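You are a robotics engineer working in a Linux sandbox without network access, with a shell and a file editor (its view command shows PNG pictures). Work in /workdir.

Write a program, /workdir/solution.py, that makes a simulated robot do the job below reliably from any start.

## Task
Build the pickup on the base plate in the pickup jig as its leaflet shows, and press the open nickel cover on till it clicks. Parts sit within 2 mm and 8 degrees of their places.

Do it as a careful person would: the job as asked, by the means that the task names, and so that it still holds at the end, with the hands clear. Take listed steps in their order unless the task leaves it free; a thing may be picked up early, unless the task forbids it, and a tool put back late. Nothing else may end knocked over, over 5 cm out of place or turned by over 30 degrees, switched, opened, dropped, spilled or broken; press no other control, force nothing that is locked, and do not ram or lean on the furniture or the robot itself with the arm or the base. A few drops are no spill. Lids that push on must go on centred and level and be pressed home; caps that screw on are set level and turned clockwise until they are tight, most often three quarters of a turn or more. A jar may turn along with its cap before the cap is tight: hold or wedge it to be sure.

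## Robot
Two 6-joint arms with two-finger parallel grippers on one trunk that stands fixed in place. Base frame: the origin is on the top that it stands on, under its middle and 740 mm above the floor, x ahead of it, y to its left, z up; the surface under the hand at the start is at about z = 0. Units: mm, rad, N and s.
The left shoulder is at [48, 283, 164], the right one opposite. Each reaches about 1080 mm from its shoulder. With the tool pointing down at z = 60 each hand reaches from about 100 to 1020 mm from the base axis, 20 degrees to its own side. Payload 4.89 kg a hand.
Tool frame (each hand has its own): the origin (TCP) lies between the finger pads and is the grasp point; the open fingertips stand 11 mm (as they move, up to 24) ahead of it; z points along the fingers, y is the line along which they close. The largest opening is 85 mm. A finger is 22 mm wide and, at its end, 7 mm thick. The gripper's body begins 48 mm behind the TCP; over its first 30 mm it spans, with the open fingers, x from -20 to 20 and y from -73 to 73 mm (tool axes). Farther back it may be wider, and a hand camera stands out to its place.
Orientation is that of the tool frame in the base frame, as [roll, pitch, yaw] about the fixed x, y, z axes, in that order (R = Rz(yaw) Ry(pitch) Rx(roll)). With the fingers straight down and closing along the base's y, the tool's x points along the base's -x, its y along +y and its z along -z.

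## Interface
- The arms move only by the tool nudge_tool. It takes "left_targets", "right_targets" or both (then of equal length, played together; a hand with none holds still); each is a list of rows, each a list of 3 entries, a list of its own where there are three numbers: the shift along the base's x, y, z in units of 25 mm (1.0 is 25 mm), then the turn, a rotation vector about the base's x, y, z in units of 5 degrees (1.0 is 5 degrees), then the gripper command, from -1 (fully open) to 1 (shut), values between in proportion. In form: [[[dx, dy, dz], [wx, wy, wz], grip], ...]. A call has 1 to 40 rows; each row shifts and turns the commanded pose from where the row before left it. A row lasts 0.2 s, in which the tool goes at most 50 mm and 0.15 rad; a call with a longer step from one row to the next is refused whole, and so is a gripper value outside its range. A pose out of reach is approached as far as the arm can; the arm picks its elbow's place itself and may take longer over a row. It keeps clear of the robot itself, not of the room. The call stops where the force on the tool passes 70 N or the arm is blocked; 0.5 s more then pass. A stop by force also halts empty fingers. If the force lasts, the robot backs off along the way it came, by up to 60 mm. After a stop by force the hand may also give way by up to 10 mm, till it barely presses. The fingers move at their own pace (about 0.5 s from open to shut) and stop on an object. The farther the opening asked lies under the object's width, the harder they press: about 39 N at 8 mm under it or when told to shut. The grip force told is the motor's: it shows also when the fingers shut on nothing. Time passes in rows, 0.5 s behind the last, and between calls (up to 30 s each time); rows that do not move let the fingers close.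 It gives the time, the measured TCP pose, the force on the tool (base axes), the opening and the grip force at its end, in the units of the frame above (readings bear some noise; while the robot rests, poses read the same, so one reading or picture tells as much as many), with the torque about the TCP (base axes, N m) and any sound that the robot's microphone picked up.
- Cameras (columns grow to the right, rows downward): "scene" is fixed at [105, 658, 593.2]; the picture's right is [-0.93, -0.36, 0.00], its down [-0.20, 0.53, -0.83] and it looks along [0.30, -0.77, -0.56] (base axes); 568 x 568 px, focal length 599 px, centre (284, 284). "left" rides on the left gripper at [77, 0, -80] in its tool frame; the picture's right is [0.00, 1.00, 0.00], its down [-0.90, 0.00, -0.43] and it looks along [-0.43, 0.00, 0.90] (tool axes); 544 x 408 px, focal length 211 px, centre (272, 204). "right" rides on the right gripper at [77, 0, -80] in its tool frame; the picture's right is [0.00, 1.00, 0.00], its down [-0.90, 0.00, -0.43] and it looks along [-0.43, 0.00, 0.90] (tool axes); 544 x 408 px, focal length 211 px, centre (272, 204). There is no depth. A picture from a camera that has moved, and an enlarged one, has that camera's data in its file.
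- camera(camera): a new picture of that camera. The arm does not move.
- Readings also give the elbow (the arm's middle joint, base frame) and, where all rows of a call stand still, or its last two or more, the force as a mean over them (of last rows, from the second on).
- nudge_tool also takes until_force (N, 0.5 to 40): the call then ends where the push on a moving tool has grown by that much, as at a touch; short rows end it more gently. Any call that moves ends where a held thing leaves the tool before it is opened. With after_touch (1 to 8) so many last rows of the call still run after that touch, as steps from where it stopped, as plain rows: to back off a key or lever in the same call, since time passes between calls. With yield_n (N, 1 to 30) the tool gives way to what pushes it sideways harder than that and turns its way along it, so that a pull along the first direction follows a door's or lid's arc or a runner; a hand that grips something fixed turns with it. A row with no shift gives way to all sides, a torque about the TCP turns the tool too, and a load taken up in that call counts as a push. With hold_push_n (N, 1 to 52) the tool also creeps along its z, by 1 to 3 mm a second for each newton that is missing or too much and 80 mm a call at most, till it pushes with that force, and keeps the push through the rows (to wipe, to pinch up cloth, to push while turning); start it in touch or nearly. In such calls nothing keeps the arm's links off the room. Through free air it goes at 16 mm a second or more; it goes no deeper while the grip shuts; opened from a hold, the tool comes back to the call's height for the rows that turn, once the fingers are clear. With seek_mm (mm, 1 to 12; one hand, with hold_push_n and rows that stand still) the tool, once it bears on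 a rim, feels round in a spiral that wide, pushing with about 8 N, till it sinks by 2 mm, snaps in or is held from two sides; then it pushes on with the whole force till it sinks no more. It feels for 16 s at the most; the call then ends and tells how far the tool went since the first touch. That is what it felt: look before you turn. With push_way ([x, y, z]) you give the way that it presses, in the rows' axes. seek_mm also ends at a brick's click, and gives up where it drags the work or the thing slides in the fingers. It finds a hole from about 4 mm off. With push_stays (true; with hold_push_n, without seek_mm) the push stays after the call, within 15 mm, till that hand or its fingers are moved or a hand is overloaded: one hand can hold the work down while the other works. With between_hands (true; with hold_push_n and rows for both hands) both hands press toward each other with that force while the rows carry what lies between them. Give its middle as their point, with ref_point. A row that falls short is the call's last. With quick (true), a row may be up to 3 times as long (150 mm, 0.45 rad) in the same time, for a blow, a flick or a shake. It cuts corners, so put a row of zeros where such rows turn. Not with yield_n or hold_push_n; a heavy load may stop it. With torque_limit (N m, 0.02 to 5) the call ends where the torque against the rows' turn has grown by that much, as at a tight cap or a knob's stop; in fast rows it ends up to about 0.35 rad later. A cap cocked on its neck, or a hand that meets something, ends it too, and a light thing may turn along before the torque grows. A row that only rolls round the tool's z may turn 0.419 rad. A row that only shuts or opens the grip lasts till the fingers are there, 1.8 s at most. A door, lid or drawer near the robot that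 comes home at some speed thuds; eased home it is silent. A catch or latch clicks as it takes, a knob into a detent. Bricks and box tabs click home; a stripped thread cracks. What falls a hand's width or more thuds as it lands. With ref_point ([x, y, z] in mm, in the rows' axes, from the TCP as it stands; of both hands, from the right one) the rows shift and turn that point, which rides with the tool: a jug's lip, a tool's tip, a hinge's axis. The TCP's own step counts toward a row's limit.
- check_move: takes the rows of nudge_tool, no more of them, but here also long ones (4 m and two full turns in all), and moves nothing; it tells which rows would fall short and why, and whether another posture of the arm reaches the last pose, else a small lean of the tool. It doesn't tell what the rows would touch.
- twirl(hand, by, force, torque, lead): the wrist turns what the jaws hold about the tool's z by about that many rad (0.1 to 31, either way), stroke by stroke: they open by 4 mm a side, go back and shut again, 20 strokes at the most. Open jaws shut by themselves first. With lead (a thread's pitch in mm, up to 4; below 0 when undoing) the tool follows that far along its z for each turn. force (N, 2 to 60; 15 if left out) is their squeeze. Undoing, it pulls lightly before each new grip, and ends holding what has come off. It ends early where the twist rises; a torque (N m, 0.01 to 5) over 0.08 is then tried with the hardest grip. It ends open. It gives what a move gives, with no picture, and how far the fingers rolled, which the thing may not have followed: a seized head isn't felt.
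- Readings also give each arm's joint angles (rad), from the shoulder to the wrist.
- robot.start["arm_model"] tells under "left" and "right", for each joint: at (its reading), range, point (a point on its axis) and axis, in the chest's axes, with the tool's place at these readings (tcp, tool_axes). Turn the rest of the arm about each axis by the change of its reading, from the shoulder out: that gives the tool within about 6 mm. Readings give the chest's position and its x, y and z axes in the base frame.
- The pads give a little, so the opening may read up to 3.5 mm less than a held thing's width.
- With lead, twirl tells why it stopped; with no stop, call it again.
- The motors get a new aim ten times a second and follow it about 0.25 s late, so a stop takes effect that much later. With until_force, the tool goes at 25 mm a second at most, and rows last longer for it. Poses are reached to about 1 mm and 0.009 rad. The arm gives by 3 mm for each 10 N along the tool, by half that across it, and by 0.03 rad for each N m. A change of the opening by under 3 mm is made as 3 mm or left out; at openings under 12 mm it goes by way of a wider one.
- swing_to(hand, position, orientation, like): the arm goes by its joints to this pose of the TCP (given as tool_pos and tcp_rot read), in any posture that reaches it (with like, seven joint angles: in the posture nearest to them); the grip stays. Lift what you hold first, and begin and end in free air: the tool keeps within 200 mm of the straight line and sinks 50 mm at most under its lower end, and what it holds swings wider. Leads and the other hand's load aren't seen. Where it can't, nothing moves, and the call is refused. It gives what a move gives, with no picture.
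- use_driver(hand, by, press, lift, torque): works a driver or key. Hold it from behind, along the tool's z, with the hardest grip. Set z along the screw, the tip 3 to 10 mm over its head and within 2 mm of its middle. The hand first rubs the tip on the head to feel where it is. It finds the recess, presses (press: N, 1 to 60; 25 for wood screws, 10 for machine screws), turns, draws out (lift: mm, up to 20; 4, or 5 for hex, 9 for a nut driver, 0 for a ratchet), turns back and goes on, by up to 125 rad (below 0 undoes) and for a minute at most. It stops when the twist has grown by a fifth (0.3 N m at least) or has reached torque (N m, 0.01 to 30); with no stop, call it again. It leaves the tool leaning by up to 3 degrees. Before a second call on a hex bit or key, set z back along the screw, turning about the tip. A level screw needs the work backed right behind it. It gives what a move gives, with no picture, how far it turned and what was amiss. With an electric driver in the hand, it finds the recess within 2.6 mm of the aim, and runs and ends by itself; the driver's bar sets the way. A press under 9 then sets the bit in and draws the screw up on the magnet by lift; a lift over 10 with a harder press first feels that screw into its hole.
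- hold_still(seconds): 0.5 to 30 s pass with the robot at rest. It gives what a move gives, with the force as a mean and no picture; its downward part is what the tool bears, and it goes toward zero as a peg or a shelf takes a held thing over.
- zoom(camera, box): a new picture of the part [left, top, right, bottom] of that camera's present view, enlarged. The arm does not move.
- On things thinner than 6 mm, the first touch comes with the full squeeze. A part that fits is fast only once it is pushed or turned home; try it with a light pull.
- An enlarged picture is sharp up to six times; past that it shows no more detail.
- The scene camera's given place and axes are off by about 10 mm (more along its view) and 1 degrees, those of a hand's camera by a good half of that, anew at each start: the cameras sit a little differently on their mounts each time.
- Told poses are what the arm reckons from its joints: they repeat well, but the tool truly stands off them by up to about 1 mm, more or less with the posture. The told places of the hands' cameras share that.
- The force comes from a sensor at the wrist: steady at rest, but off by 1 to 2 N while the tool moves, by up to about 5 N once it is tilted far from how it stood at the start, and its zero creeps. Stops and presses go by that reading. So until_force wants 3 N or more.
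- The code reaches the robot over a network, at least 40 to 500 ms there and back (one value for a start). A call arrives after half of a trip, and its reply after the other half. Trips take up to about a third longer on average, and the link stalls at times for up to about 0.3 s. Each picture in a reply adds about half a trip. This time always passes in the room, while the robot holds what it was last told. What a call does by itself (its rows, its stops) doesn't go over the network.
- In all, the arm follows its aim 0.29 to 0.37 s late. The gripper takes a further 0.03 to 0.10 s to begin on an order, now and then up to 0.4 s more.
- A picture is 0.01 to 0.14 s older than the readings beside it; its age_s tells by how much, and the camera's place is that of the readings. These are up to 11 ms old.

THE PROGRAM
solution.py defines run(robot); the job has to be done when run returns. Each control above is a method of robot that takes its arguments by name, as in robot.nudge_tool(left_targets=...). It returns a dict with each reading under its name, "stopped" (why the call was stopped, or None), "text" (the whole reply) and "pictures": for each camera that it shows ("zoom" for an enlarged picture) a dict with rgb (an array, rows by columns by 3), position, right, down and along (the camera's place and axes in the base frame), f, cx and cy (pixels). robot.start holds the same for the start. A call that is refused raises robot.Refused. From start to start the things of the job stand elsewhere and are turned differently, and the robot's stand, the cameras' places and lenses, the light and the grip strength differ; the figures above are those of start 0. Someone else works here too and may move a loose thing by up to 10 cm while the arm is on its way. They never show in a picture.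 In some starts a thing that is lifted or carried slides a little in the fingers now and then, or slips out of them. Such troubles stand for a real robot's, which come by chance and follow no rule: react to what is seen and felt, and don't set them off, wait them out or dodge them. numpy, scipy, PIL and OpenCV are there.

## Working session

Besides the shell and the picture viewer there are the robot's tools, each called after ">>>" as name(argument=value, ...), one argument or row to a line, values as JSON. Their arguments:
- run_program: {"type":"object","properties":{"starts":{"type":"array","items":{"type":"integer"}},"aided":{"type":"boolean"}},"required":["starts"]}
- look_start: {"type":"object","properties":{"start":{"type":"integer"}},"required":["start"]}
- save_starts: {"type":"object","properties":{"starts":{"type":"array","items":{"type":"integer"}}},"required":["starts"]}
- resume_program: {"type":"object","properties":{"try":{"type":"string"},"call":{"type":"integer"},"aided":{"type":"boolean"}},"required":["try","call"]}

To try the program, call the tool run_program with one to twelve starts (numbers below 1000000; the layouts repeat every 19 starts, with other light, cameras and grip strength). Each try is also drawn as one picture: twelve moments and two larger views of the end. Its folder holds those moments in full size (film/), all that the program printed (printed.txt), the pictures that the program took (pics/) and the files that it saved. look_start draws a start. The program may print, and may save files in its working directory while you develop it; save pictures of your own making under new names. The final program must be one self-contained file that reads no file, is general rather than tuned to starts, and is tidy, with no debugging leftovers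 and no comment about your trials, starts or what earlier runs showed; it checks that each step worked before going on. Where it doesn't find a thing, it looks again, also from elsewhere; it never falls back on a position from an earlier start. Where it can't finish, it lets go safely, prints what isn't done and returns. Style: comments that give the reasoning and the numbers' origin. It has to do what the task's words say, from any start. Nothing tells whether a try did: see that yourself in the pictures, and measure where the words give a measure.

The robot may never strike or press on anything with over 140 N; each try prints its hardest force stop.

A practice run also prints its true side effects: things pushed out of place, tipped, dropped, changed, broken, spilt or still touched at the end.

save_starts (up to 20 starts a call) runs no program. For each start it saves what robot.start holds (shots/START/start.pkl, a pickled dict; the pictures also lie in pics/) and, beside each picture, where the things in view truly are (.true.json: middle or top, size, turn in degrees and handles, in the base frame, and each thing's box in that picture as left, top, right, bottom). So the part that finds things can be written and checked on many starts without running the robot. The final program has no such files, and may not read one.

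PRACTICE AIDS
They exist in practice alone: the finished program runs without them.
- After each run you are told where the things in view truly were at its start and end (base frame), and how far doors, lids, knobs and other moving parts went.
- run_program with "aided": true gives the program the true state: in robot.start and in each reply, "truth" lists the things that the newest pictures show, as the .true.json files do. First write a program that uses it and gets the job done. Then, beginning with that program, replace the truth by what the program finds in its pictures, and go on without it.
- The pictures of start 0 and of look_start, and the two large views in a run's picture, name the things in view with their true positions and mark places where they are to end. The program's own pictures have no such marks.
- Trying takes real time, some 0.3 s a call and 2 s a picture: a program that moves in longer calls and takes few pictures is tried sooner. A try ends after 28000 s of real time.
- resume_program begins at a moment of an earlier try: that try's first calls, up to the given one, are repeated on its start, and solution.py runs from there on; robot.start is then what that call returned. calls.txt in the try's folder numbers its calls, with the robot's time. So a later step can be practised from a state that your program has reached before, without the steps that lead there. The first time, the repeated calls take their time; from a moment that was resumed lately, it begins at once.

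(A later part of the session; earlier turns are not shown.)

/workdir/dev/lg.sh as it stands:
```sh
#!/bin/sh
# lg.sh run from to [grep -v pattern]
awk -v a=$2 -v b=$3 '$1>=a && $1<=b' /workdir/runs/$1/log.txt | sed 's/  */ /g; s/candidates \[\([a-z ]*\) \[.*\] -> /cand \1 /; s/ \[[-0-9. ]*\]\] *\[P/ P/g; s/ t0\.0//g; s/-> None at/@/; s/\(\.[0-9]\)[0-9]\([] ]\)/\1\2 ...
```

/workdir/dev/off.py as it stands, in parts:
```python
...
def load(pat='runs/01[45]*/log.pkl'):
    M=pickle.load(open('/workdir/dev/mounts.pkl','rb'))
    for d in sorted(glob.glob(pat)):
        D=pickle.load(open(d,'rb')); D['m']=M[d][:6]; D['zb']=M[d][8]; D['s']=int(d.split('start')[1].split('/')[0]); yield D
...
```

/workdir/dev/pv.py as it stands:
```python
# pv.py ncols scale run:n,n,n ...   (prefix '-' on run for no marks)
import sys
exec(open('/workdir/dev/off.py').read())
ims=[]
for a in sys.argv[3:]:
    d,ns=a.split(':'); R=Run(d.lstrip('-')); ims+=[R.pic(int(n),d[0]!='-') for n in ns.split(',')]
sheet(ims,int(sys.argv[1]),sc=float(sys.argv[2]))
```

```bash
cd /workdir; python3 dev/sm.py 031 560; for s in 40 41 43 44 45 48 49 50 53 54; do grep -A12 "press \[cover" runs/031_start$s/log.txt | grep -m1 "match cover" | cut -c1-110; done
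```

```text
031_start40:  || cover: 475 pressF; 483 pressF; 492 pressF; || : 508 END t=803  ;
031_start41:  || slug(-15): 302 check_holdF; 302 park; 313 seatedF; || : 511 END t=758  ;
031_start43:  || magnet: 78 check_holdF; 78 park; 89 seatedF; || : 522 END t=730  ;
031_start44:  || cover: 489 seatedF; 506 park; 518 seatedF; 535 park; 547 seatedF; 564 park; 576 seatedF; 593 park; 605 seatedF; 622 park; 634 seatedF; 651 park; 663 seatedF; 680 park; 692 seatedF; 709 park; 721 seatedF; 738 park; 750 seatedF; 767 park; 779 seatedF; 796 park; 808 seatedF; || : 809 END t=1211 Stopped: the cover could not be put in its place. Not fitted: cover.;
031_start45:  || slug(-25): 267 check_holdF; 267 park; 278 seatedF; || : 506 END t=797  ;
031_start48:  || : 41 tie_to_fingersF; || cover: 554 seatedF; 571 park; 583 seatedF; 600 park; 612 seatedF; 629 park; 641 seatedF; 658 park; 670 seatedF; 687 park; 699 seatedF; 716 park; 728 seatedF; 745 park; 757 seatedF; 774 park; 786 seatedF; 803 park; 815 seatedF; 832 park; 844 seatedF; 861 park; 873 seatedF; || : 874 END t=1459 Stopped: the cover could not be put in its place. Not fitted: cover.;
031_start49:  || slug(5): 380 check_holdF; 380 park; 391 seatedF; || cover: 567 seatedF; 584 park; 596 seatedF; 613 park; 625 seatedF; 642 park; 654 seatedF; 671 park; 683 seatedF; 700 park; 712 seatedF; 729 park; 741 seatedF; 758 park; 770 seatedF; 787 park; 799 seatedF; 816 park; 828 seatedF; 845 park; 857 seatedF; 874 park; 886 seatedF; || : 887 END t=1169 Stopped: the cover could not be put in its place. Not fitted: cover.;
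031_start50:  || spacer(-12.6,0): 110 check_holdF; 110 park; 113 X set_down 'part slipped out of fingers'); 118 seatedF; || slug(5): 388 check_holdF; 388 park; 399 seatedF; || : 750 END t=1061  ;
031_start51:  || cover: 453 pressF; 456 check_holdF; 456 park; 468 seatedF; 485 park; 496 seatedF; 562 turn tipped cover P(545.5 21.2 47.4 y-9.5 t8.6; 592 X grasp 'tipped cover is no longer there'); 592 X take 'tipped cover is no longer there'); 597 seatedF; 759 turn tipped cover P(228.3 -107.4 44.6 y-57.9 t2.0; 789 X grasp 'tipped cover is no longer there'); 789 X take 'tipped cover is no longer there'); 794 seatedF; 984 turn tipped cover P(228.6 -107.1 41.6 y-58.2 t0.0; 1008 X grasp 'tipped cover is no longer there'); 1008 X take 'tipped cover is no longer there');
031_start52:  || slug(-25): 263 check_holdF; 263 park; 274 seatedF; || cover: 687 pressF; 690 check_holdF; 690 park; 702 seatedF; 719 park; 731 seatedF; 748 park; 760 seatedF; 777 park; 789 seatedF; 806 park; 818 seatedF; 835 park; 847 seatedF; 864 park; 875 seatedF; 892 park; 903 seatedF; 920 park; 931 seatedF; 945 turn tipped cover P(451.6 -6.5 41.7 y-34.0 t0.0; 969 X grasp 'tipped cover is no longer there'); 969 X take 'tipped cover is no longer there'); 974 seatedF; 1011 park; 1023 seatedF; 1045 seatedF(slug(0, -25.0)); 1045 seatedF(slug(0, -15.0)); 1045 seatedF(
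031_start53:  || creamcoil(-9,0): 220 pressF; 227 pressF; 237 pressF; 247 pressF; 248 park; 260 seatedF; || cover: 541 check_holdF; 541 park; 552 seatedF; || : 591 END t=748  ;
031_start54:  || slug(5): 356 check_holdF; 356 park; 367 seatedF; || cover: 503 pressF; || : 521 END t=729  ;
 478    match cover d[0.30 0.00 0.00] s0.90 fit P(366.53 0.42 77.88 y-0.2 t0.3 s0.83)
 510  match cover d[0.00 0.60 0.00] s0.91 fit P(284.14 49.33 43.22 y0.1 t0.0 s0.88)
 521  match cover d[0.00 -0.30 0.00] s0.93 fit P(336.07 -101.64 43.54 y0.7 t0.0 s0.89)
 489  match cover d[-2.70 0.60 0.00] s0.95 fit P(335.16 -1.11 43.39 y0.2 t0.0 s0.85)
 505  match cover d[0.00 0.60 0.00] s0.94 fit P(283.90 -49.53 43.53 y0.5 t0.0 s0.89)
 554  match cover d[0.00 -1.20 0.00] s0.92 fit P(334.79 -0.45 43.20 y-0.1 t0.0 s0.86)
 567  match cover d[-2.70 -0.90 0.00] s0.92 fit P(334.67 -0.94 43.94 y0.4 t0.0 s0.79)
 749  match cover d[-0.30 0.00 0.00] s0.94 fit P(336.22 0.81 43.74 y-0.1 t0.0 s0.84)
 590  match cover d[-0.30 0.00 0.00] s0.92 fit P(335.69 0.16 44.15 y0.2 t0.0 s0.79)
 506    match cover d[0.30 0.30 0.00] s0.90 fit P(366.07 -0.15 78.04 y-0.4 t0.9 s0.81)
```

```bash
cd /workdir && dev/lg.sh 031_start44 484 489 "open"; dev/lg.sh 031_start48 549 554 "open\|line";dev/lg.sh 031_start49 563 567 "open\|line";  dev/lg.sh 031_start40 466 502 "open\|slug\|cream"; dev/lg.sh 031_start51 446 457 "open\|slug\|cream"; python3 dev/pv.py 3 0.9 031_start44:489 031_start48:554 031_start49:567 031_start40:471 031_start51:456 031_start52:690
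```

```text
 489 match plate's near rim d[2.7 -1.8 0.0] s0.8 fit P(337.7 -1.8 25.7 y0.2 s0.83)
 489 match cream coil d[0.3 -0.9 0.0] s0.6 fit P(325.8 -1.6 40.7 y0.2 s0.49)
 489 match cover d[-2.7 0.6 0.0] s0.9 fit P(335.1 -1.1 43.3 y0.2 s0.85)
 489 seated [cover(0, 0) V489] -> False
 489 > attempt [cover(0, 0)] t=739
 554 match plate's near rim d[0.3 0.6 0.0] s0.7 fit P(334.9 0.8 25.6 y-0.1 s0.70)
 554 match cream coil d[0.6 -0.3 0.0] s0.6 fit P(325.6 -0.1 40.6 y0.2 s0.50)
 554 match cover d[0.0 -1.2 0.0] s0.9 fit P(334.7 -0.4 43.2 y-0.1 s0.86)
 554 seated [cover(0, 0) V554] -> False
 554 > attempt [cover(0, 0)] t=932
 567 match plate's near rim d[2.7 0.9 0.0] s0.7 fit P(337.7 -0.1 26.3 y0.5 s0.85)
 567 match cream coil d[0.0 0.3 0.0] s0.6 fit P(326.0 -1.2 41.3 y-0.2 s0.53)
 567 match cover d[-2.7 -0.9 0.0] s0.9 fit P(334.6 -0.9 43.9 y0.4 s0.79)
 567 seated [cover(0, 0) V567] -> False
 567 > attempt [cover(0, 0)] t=754
 468 match cover d[-0.3 -0.3 0.0] s0.8 fit P(365.4 1.0 91.5 y-0.2 t0.3 s0.82)
 469 match plate's near rim d[0.3 0.6 0.0] s0.8 fit P(336.3 1.2 26.1 y-0.2 s0.74)
 471 match cover d[0.3 0.3 0.0] s0.9 fit P(366.3 1.0 78.3 y-0.2 t0.3 s0.87)
 472 match plate's near rim d[0.3 -0.6 0.0] s0.8 fit P(336.3 0.8 26.1 y-0.2 s0.86)
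 474 line_up [cover(0, 0)] @ [336.4 0.9 67.8] F [0.2 -0.2 0.5] w 72.8 q 32.6 
 475 lower [[336.3 0.8 45.2] 6 0.7] -> 16.5 at [336.2 0.5 61.8] F [0.6 0.2 2.1] w 72.8 q 32.5 STOP
 475 press [cover 47.7] -> False
 478 match cover d[0.3 0.0 0.0] s0.9 fit P(366.5 0.4 77.8 y-0.2 t0.3 s0.83)
 479 match plate's near rim d[0.3 0.0 0.0] s0.8 fit P(336.4 0.7 26.1 y-0.1 s0.83)
 482 line_up [cover(0, 0)] @ [336.6 1.1 67.7] F [-0.1 0.0 0.6] w 72.8 q 32.6 
 483 lower [[336.4 0.9 45.1] 6 0.7] -> 16.2 at [336.6 1.1 61.4] F [0.7 0.0 2.5] w 72.8 q 33.0 STOP
 483 press [cover 47.6] -> False
 486 match cover d[-0.3 0.3 0.0] s0.8 fit P(366.2 0.8 77.5 y-0.1 t0.5 s0.86)
 487 match plate's near rim d[-0.3 0.0 0.0] s0.8 fit P(336.0 0.7 26.1 y-0.0 s0.85)
 491 line_up [cover(0, 0)] @ [336.3 0.8 67.6] F [0.3 0.4 0.9] w 72.8 q 32.4 
 492 lower [[336.3 0.7 45.1] 6 0.7] -> 16.9 at [336.2 0.4 62.1] F [0.1 0.1 2.6] w 72.8 q 32.6 STOP
 492 press [cover 47.6] -> False
 495 match cover d[0.6 -0.3 0.0] s0.9 fit P(366.7 0.6 77.7 y-0.0 t0.6 s0.86)
 496 match plate's near rim d[0.3 -0.3 0.0] s0.8 fit P(336.3 0.5 26.1 y-0.1 s0.83)
 499 line_up [cover(0, 0)] @ [336.1 1.2 67.4] F [0.2 0.0 0.7] w 72.8 q 33.0 
 500 lower [[336.1 0.8 45.0] 6 0.7] -> 3.6 at [336.4 0.8 48.7] F [0.7 -0.2 1.5] w 72.8 q 32.3 STOP
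 501 !! snap None
 501 lower [[336.2 0.8 34.2] 28 0.7] -> 7.7 at [336.8 -0.0 42.0] F [-1.1 2.1 21.4] w 72.8 q 32.5 
 501 press [cover 47.5] -> True
 446 match plate's near rim d[-0.3 0.0 0.0] s0.8 fit P(335.3 -100.4 26.3 y-0.1 s0.87)
 450 line_up [cover(0, 0)] @ [336.8 -99.7 67.5] F [0.4 -0.7 0.7] w 72.7 q 29.3 
 451 lower [[336.4 -100.0 45.0] 6 0.7] -> 4.0 at [336.4 -100.5 49.1] F [0.1 -0.6 1.9] w 72.7 q 29.7 STOP
 452 lower [[336.4 -100.1 34.6] 28 0.7] -> 7.6 at [336.9 -100.9 42.3] F [-1.1 1.8 20.5] w 72.7 q 30.2 
 453 lower [[336.5 -100.4 27.8] 38 0.7] -> 7.6 at [337.3 -100.9 35.5] F [-3.7 4.8 38.3] w 72.7 q 31.1 
 453 press [cover 47.5] -> False
 456 match cover d[-2.7 -1.2 0.0] s0.1 fit P(361.8 -100.9 77.6 y0.5 t0.4 s0.24)
 456 check_hold [cover] -> False
 456 put -> False
 456 > park [0] t=631
 456 free_spot [0] -> [[[225.3 -100.4 0.3] -58.2] [[225.3 -110.4 0.3] -58.8] [[225.3 -90.4 0.3] -57.7] [[225.3 -80.4 0.3] -57.1] [[225.3 -70.4 0.3] -56.4] [[225.3 -60.4 0.3] -55.8] [[215.3 -
 457 > set_down [[225.3 -100.4 0.3] R(y-58.3)] t=631
```

View /workdir/pics/a.png

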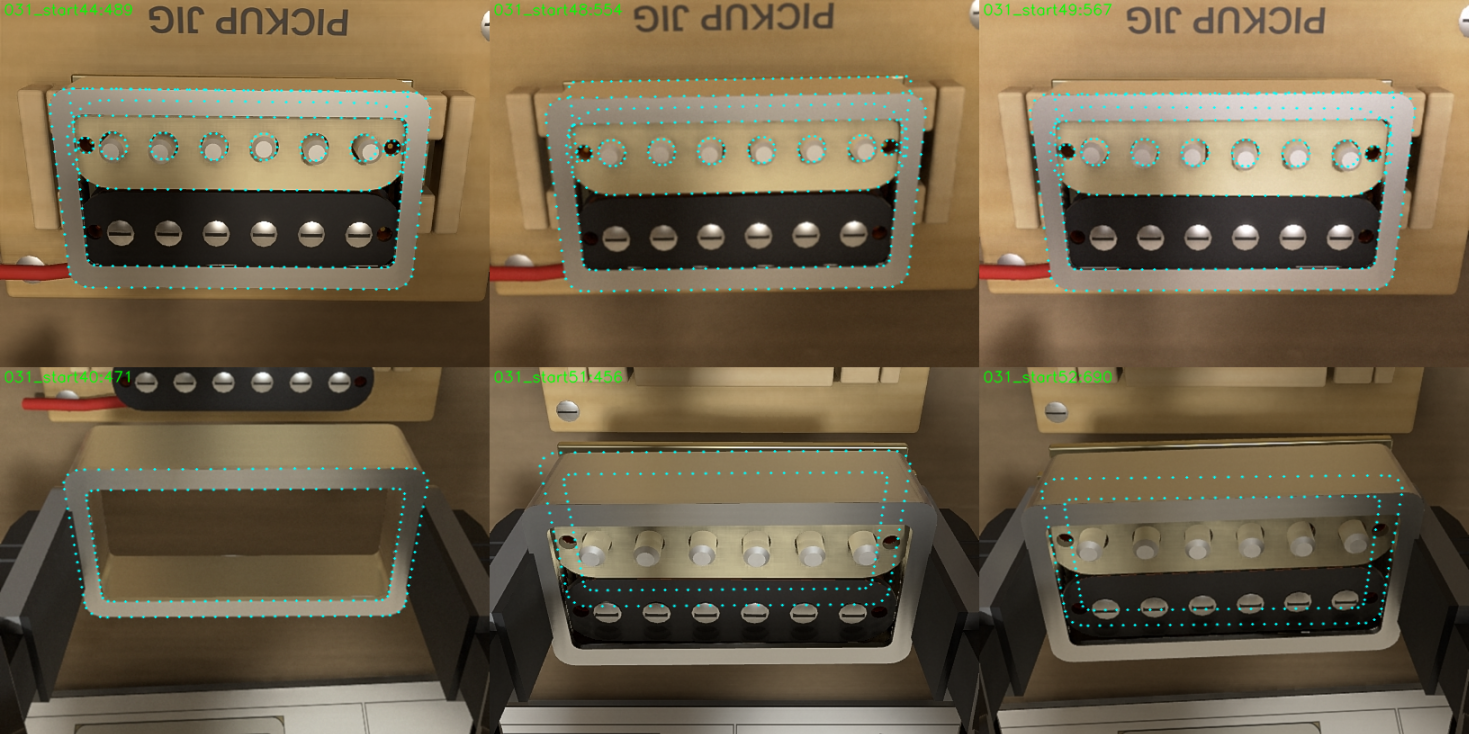

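```bash
cd /workdir && cat > /tmp/t.py <<'E'
import pickle,sys
for d,a,b in (('031_start51',450,457),('031_start52',684,691),('031_start40',499,504),('031_start44',481,486)):
    ev=pickle.load(open('/workdir/runs/%s/ev.pkl'%d,'rb')); print(d)
    for e in ev:
        if e[0]=='truth' and a<=e[1]<=b:
            print(' ',e[1],[(t['name'].split()[-1],*t['centre'],t['yaw'],t['tilt']) for t in e[2] if t['name'] in('open nickel cover','pickup base plate') or (e[1]==a+2 and any(k in t['name'] for k in('coil','magnet','spacer')))])
E
python3 /tmp/t.py | sed 's/\.0//g'; dev/lg.sh 031_start52 683 688 "open\|slug\|cream"; grep -h -B1 -A2 "snap" runs/031*/log.txt runs/030*/log.txt | grep lower | cut -c1-130; cat runs/031_start51/calls.txt | sed -n 449,456p
```

```text
031_start51
  450 [('cover', 336, -100, 55, 90, 2), ('plate', 341, -113, 24, -90, 0)]
  451 [('cover', 335, -101, 36, 90, 2), ('plate', 341, -114, 24, -90, 0)]
  452 [('magnet', 336, -102, 28, 90, 0), ('spacer', 348, -101, 28, -90, 0), ('spacer', 323, -101, 28, -91, 0), ('coil', 327, -102, 35, -90, 1), ('coil', 345, -101, 35, 90, 0), ('cover', 336, -101, 35, 90, 1), ('plate', 341, -114, 24, -90, 0)]
  453 [('cover', 336, -101, 36, 91, 0), ('plate', 341, -114, 24, -90, 0)]
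  454 [('cover', 334, -101, 65, 91, 2), ('plate', 340, -114, 54, -90, 2)]
  455 [('cover', 364, -100, 82, 91, 0), ('plate', 370, -113, 70, -90, 0)]
  456 [('cover', 364, -100, 82, 91, 0), ('plate', 370, -113, 70, -90, 0)]
  457 [('cover', 364, -100, 82, 91, 0), ('plate', 370, -113, 70, -90, 0)]
031_start52
  684 [('cover', 336, -1, 55, -90, 2), ('plate', 341, -14, 24, -90, 0)]
  685 [('cover', 336, -1, 36, -90, 1), ('plate', 341, -14, 24, -90, 0)]
  686 [('magnet', 336, -2, 28, -90, 0), ('spacer', 348, -1, 28, -90, 0), ('spacer', 324, 0, 28, -90, 0), ('coil', 326, -1, 35, 90, 1), ('coil', 344, -1, 35, -90, 0), ('cover', 336, -1, 35, -89, 1), ('plate', 341, -14, 24, -90, 0)]
  687 [('cover', 336, -1, 35, -89, 0), ('plate', 341, -14, 24, -90, 0)]
  688 [('cover', 335, -1, 62, -89, 0), ('plate', 340, -14, 51, -90, 1)]
  689 [('cover', 365, -1, 80, -89, 2), ('plate', 370, -14, 69, -90, 3)]
  690 [('cover', 365, -1, 80, -89, 2), ('plate', 370, -14, 69, -90, 3)]
  691 [('cover', 365, -1, 80, -89, 2), ('plate', 370, -14, 69, -90, 3)]
031_start40
  499 [('cover', 335, 1, 55, 90, 2), ('plate', 341, -13, 24, -90, 0)]
  500 [('cover', 335, 0, 36, 90, 2), ('plate', 341, -13, 24, -90, 0)]
  501 [('magnet', 335, 0, 28, 89, 0), ('spacer', 349, -1, 28, -90, 1), ('spacer', 324, -1, 28, -90, 0), ('coil', 326, -1, 35, 90, 1), ('coil', 345, -1, 35, -90, 1), ('cover', 335, 0, 34, 90, 0), ('plate', 341, -13, 24, -90, 0)]
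  502 [('cover', 335, 0, 35, 90, 0), ('plate', 341, -13, 24, -90, 0)]
  503 [('cover', 335, 0, 35, 90, 0), ('plate', 341, -13, 24, -90, 0)]
  504 [('cover', 335, 0, 35, 90, 0), ('plate', 341, -13, 24, -90, 0)]
031_start44
  481 [('cover', 334, -1, 55, 90, 2), ('plate', 340, -13, 24, -90, 0)]
  482 [('cover', 334, -1, 38, 90, 1), ('plate', 340, -14, 24, -90, 0)]
  483 [('magnet', 335, -1, 28, 90, 0), ('spacer', 347, -1, 28, -90, 0), ('spacer', 322, -2, 28, -90, 0), ('coil', 326, -1, 35, -90, 1), ('coil', 344, -1, 35, 90, 0), ('cover', 335, -1, 35, 90, 0), ('plate', 341, -14, 24, -90, 0)]
  484 [('cover', 335, -1, 35, 90, 0), ('plate', 341, -14, 24, -90, 0)]
  485 [('cover', 335, -1, 35, 90, 0), ('plate', 341, -14, 24, -90, 0)]
  486 [('cover', 335, -1, 35, 90, 0), ('plate', 341, -14, 24, -90, 0)]
 684 line_up [cover(0, 0)] @ [335.7 -1.8 67.6] F [0.8 -0.3 -0.2] w 72.9 q 31.3 
 685 lower [[335.7 -1.4 44.9] 6 0.7] -> 4.0 at [335.1 -1.6 49.0] F [0.7 -0.6 0.9] w 72.9 q 30.6 STOP
 686 lower [[335.5 -1.4 34.5] 28 0.7] -> 7.3 at [336.3 -1.8 41.9] F [0.9 2.5 20.5] w 72.9 q 30.6 
 687 lower [[335.8 -1.5 27.4] 38 0.7] -> 9.7 at [336.5 -1.5 37.2] F [-5.4 5.7 46.2] w 73.1 q 31.7 
 687 press [cover 47.4] -> False
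 500    lower [[336.18 0.88 45.08] 6 0.70] -> 3.62 at [336.40 0.80 48.70] F [0.70 -0.20 1.50] w 72.8 q 32.3 STOP
 501    lower [[336.22 0.87 34.26] 28 0.70] -> 7.74 at [336.80 -0.00 42.00] F [-1.10 2.10 21.40] w 72.8 q 32.5 
 503    lower [[284.10 48.20 43.93] 6 0.70] -> 2.77 at [284.00 48.50 46.70] F [0.50 -0.10 0.80] w 72.8 q 30.2 STOP
 504    lower [[284.08 48.26 32.26] 28 0.70] -> 8.44 at [285.30 49.70 40.70] F [-2.00 -1.30 21.30] w 72.8 q 30.6 
 514    lower [[336.19 -100.80 43.62] 6 0.70] -> 3.38 at [336.00 -100.90 47.00] F [1.00 0.60 1.10] w 72.8 q 31.7 STOP
 515    lower [[336.16 -100.82 32.56] 28 0.70] -> 8.04 at [336.90 -100.80 40.60] F [-0.90 5.80 20.60] w 72.8 q 31.4 
 482    lower [[335.09 -0.45 43.39] 6 0.70] -> 5.41 at [335.40 -0.50 48.80] F [0.10 -0.90 -0.30] w 72.9 q 29.0 STOP
 483    lower [[335.15 -0.46 34.36] 28 0.70] -> 7.14 at [335.80 -0.70 41.50] F [-0.70 2.40 19.60] w 72.9 q 29.4 
 498    lower [[284.60 -48.88 44.76] 6 0.70] -> 4.34 at [284.90 -49.20 49.10] F [-0.10 0.10 2.00] w 72.9 q 29.8 STOP
 499    lower [[284.66 -48.95 34.66] 28 0.70] -> 7.24 at [285.30 -49.50 41.90] F [-1.00 3.40 21.20] w 72.9 q 31.2 
 547    lower [[334.00 0.05 43.91] 6 0.70] -> 3.69 at [334.60 0.00 47.60] F [0.20 0.50 0.90] w 72.8 q 29.4 STOP
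 548    lower [[334.16 0.04 33.16] 28 0.70] -> 7.74 at [335.20 -0.30 40.90] F [-1.30 2.60 21.30] w 72.8 q 29.7 
 560    lower [[334.79 -0.79 44.42] 6 0.70] -> 3.58 at [334.80 -1.10 48.00] F [0.90 0.20 2.00] w 72.8 q 32.1 STOP
 561    lower [[334.80 -0.85 33.56] 28 0.70] -> 7.74 at [335.40 -0.80 41.30] F [-1.60 6.00 22.90] w 72.8 q 31.9 
 742    lower [[336.48 1.25 44.16] 6 0.70] -> 3.74 at [336.80 1.40 47.90] F [0.30 -0.90 1.60] w 72.8 q 31.7 STOP
 743    lower [[336.54 1.28 33.46] 28 0.70] -> 7.24 at [337.20 0.90 40.70] F [-4.20 3.40 21.10] w 72.8 q 31.7 
 583    lower [[336.49 1.01 44.64] 6 0.70] -> 4.26 at [336.80 0.80 48.90] F [-1.30 -1.00 0.20] w 72.7 q 28.7 STOP
 584    lower [[336.55 0.97 34.46] 28 0.70] -> 7.84 at [337.10 0.40 42.30] F [-2.40 1.20 19.90] w 73.2 q 29.0 
 513    lower [[336.15 -0.97 44.94] 6 0.70] -> 3.26 at [336.40 -0.90 48.20] F [-0.20 -0.40 1.00] w 72.8 q 28.6 STOP
 514    lower [[336.20 -0.95 33.76] 28 0.70] -> 7.84 at [337.00 -0.80 41.60] F [-1.90 2.90 20.70] w 72.8 q 28.4 
1074    lower [[333.94 -99.40 45.58] 6 0.70] -> 3.02 at [334.30 -99.90 48.60] F [-0.60 1.10 1.60] w 72.8 q 31.6 STOP
1075    lower [[334.01 -99.50 34.16] 28 0.70] -> 7.94 at [334.80 -100.70 42.10] F [-2.10 4.60 20.90] w 72.8 q 31.2 
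 558    lower [[334.34 498.86 44.16] 6 0.70] -> 4.24 at [334.70 499.40 48.40] F [-0.70 -0.10 2.00] w 72.8 q 32.6 STOP
 559    lower [[334.41 498.97 33.96] 28 0.70] -> 7.14 at [335.80 499.80 41.10] F [0.50 -3.10 23.20] w 72.8 q 32.9 
449 607.7 s nudge_tool
450 608.9 s nudge_tool
451 616.1 s nudge_tool
452 621.3 s nudge_tool
453 626.5 s nudge_tool
454 629.5 s nudge_tool
455 631.1 s nudge_tool
456 631.2 s zoom
```

```bash
cd /workdir; ls; wc -l dev/*.py
```

```text
dev
pics
runs
shots
solution.py
start0
tools_ls.py
    28 dev/cal0.py
    25 dev/cal1.py
    36 dev/cal2.py
    54 dev/collect.py
   161 dev/core.py
   145 dev/core1.py
   591 dev/job.py
   380 dev/job1.py
    34 dev/lib0.py
    95 dev/log.py
   125 dev/mech.py
     8 dev/mont.py
    36 dev/off.py
    12 dev/plot.py
     7 dev/pv.py
    22 dev/reconf.py
    25 dev/res.py
    24 dev/sm.py
     9 dev/tr.py
   233 dev/vis.py
    69 dev/vis0.py
   187 dev/vis1.py
  2306 total
```

```bash
cd /workdir; cat dev/core.py
```

```text
from collections import Counter, namedtuple

import cv2
import numpy as np
from scipy import ndimage
from scipy.optimize import least_squares
from scipy.spatial.transform import Rotation

DOWN = np.diag([-1.0, 1.0, -1.0])
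UP = np.array([0.0, 0.0, 1.0])
CAMERA_AT = np.array([77.0, 0.0, -80.0])
CAMERA_AXES = np.array([[0, -0.9023, -0.431], [1, 0, 0], [0, -0.431, 0.9023]])


class Stuck(Exception):
    pass


class Lost(Exception):
    pass


def turn(vector):
    return Rotation.from_rotvec(vector).as_matrix()


def turn_vector(matrix):
    return Rotation.from_matrix(matrix).as_rotvec()


def about_z(degrees):
    return turn(UP * np.radians(degrees))


def tool_axes(yaw, pitch=0.0, roll=0.0):
    return about_z(yaw) @ DOWN @ turn(np.radians([roll, -pitch, 0]))


def yaw_of(axes):
    return np.degrees(np.arctan2(-axes[0, 1], axes[1, 1]))


def wrap(degrees, period=360.0):
    return (degrees + period / 2) % period - period / 2


def fingertip(opening):
    return 24.0 - 57 + np.sqrt(57 ** 2 - (opening / 2 - 5.5) ** 2)


class View:
    def __init__(self, picture, mount=np.zeros(6)):
        self.rgb = np.asarray(picture["rgb"])
        self.f = picture["f"]
        self.centre = np.array([picture["cx"], picture["cy"]]) - 0.5
        u, _, vt = np.linalg.svd(np.array([picture[k] for k in ("right", "down", "along")], float).T)
        self.told = np.array(picture["position"], float), u @ vt
        self.image = cv2.GaussianBlur(np.sqrt(self.rgb.astype(np.float32) + 8), (0, 0), 0.7)
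        self.set_mount(mount)

    def set_mount(self, mount):
        eye, axes = self.told
        self.eye, self.axes = eye + axes @ mount[:3], axes @ turn(mount[3:6])

    def project(self, points):
        q = (points - self.eye) @ self.axes
        return q[..., :2] / np.maximum(q[..., 2:], 1.0) * self.f + self.centre

    def shows(self, points):
        pixels = self.project(points)
        return ((pixels > 3) & (pixels < np.array(self.rgb.shape[1::-1]) - 4)).all(-1)


class Hand:
    def __init__(self, robot, side):
        self.robot, self.side = robot, side
        self.base = np.array(robot.start["arm_model"][side]["point"][0][:2], float)
        self.lens = robot.start["pictures"][side]
        self.mount = np.zeros(6)
        self.grip, self.loaded = -1.0, False
        self.read(robot.start)
        self.aim, self.aim_axes = self.pos, self.axes

    def read(self, reply):
        self.pos = np.array(reply[self.side + "_tool_pos"], float)
        self.axes = Rotation.from_euler("xyz", reply[self.side + "_tcp_rot"]).as_matrix()
        self.force = np.array(reply[self.side + "_wrist_force"], float)
        self.width = reply[self.side + "_gripper_width"]
        self.squeeze = reply[self.side + "_gripper_force"]
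        self.stopped = reply.get("stopped")
        self.heard = reply.get("heard") or ""

    def heard_click(self):
        return "snap" in self.heard or "click" in self.heard

    def heading(self, pos):
        d = pos[:2] - self.base
        offset = np.arcsin(min(1.0, 133 / np.linalg.norm(d)))
        return np.degrees(np.arctan2(d[1], d[0]) + (offset if self.side == "left" else -offset))

    def keep_off(self, pos, distance):
        d = pos[:2] - self.base
        return np.r_[self.base + d * max(1.0, distance / np.linalg.norm(d)), pos[2]]

    def rows_to(self, start, start_axes, end, end_axes, step):
        def unwound(pos, axes):
            return self.heading(pos) + wrap(yaw_of(axes) - self.heading(pos))
        spin = unwound(end, end_axes) - unwound(start, start_axes)
        lean = turn_vector(end_axes @ (about_z(spin) @ start_axes).T)
        radius = min(320.0, *(np.linalg.norm(p[:2] - self.base) for p in (start, end)))
        way = np.array([self.keep_off(p, radius) for p in np.linspace(start, end, 50)])
        along = np.r_[0, np.cumsum(np.linalg.norm(np.diff(way, axis=0), axis=1) + 1e-9)]
        angle = np.hypot(np.radians(spin), np.linalg.norm(lean))
        shares = np.linspace(0, 1, 1 + int(np.ceil(max(along[-1] / step, angle / (0.135 * max(1.0, step / 35))))))
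        shifts = np.diff([np.interp(shares * along[-1], along, c) for c in way.T]).T
        turns = [turn(lean * s) @ about_z(spin * s) for s in shares]
        return [[(shift / 25).tolist(), (np.degrees(turn_vector(b @ a.T)) / 5).tolist(), self.grip]
                for shift, a, b in zip(shifts, turns, turns[1:])]

    def overlook(self, point, eye):
        point = np.asarray(point, float)
        eye = self.keep_off(np.asarray(eye, float), 280.0)
        axes = turn(np.cross(-UP, (point - eye) / np.linalg.norm(point - eye))) @ DOWN
        return self.move(eye - axes @ CAMERA_AT, axes)

    def play(self, rows, **options):
        for k in range(0, len(rows), 40):
            self.read(self.robot.nudge_tool(**{self.side + "_targets": rows[k:k + 40]}, **options))
            if self.stopped:
                break

    def move(self, pos, axes=None, step=35.0, **options):
        pos = np.array(pos, float)
        axes = self.aim_axes if axes is None else axes
        self.play(self.rows_to(self.aim, self.aim_axes, pos, axes, step) + [[[0, 0, 0], [0, 0, 0], self.grip]], **options)
        self.aim = self.pos + 0.8 * np.clip(pos - self.pos, -0.55, 0.55)
        self.aim_axes = turn(0.8 * np.clip(turn_vector(axes @ self.axes.T), -0.005, 0.005)) @ self.axes
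        if self.loaded and self.squeeze < 3:
            raise Lost("the part slipped out of the fingers")
        return not self.stopped and np.linalg.norm(pos - self.pos) < 3

    def reaches(self, *poses):
        rows = [row for a, b in zip(((self.aim, self.aim_axes),) + poses, poses) for row in self.rows_to(*a, *b, 80.0)]
        return "fall short" not in self.robot.check_move(**{self.side + "_targets": rows})["text"]

    def open_to(self, width):
        self.grip = float(np.clip(1 - width / 42.5, -1, 1))
        self.play([[[0, 0, 0], [0, 0, 0], self.grip]])

    def picture(self):
        return View(self.robot.camera(camera=self.side)["pictures"][self.side], self.mount)

    def look(self, point, span):
        axes = self.axes @ CAMERA_AXES
        eye = self.pos + self.axes @ CAMERA_AT + axes @ self.mount[:3]
        q = (axes @ turn(self.mount[3:])).T @ (np.asarray(point) - eye)
        size = np.array(self.lens["rgb"].shape[1::-1], float)
        half = size * np.clip(span * self.lens["f"] / q[2] / size[0], 1 / 6, 1) / 2
        middle = np.clip(q[:2] / q[2] * self.lens["f"] + size / 2, half, size - half)
        reply = self.robot.zoom(camera=self.side, box=[*(middle - half), *(middle + half)])
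        return View(reply["pictures"]["zoom"], self.mount)
```

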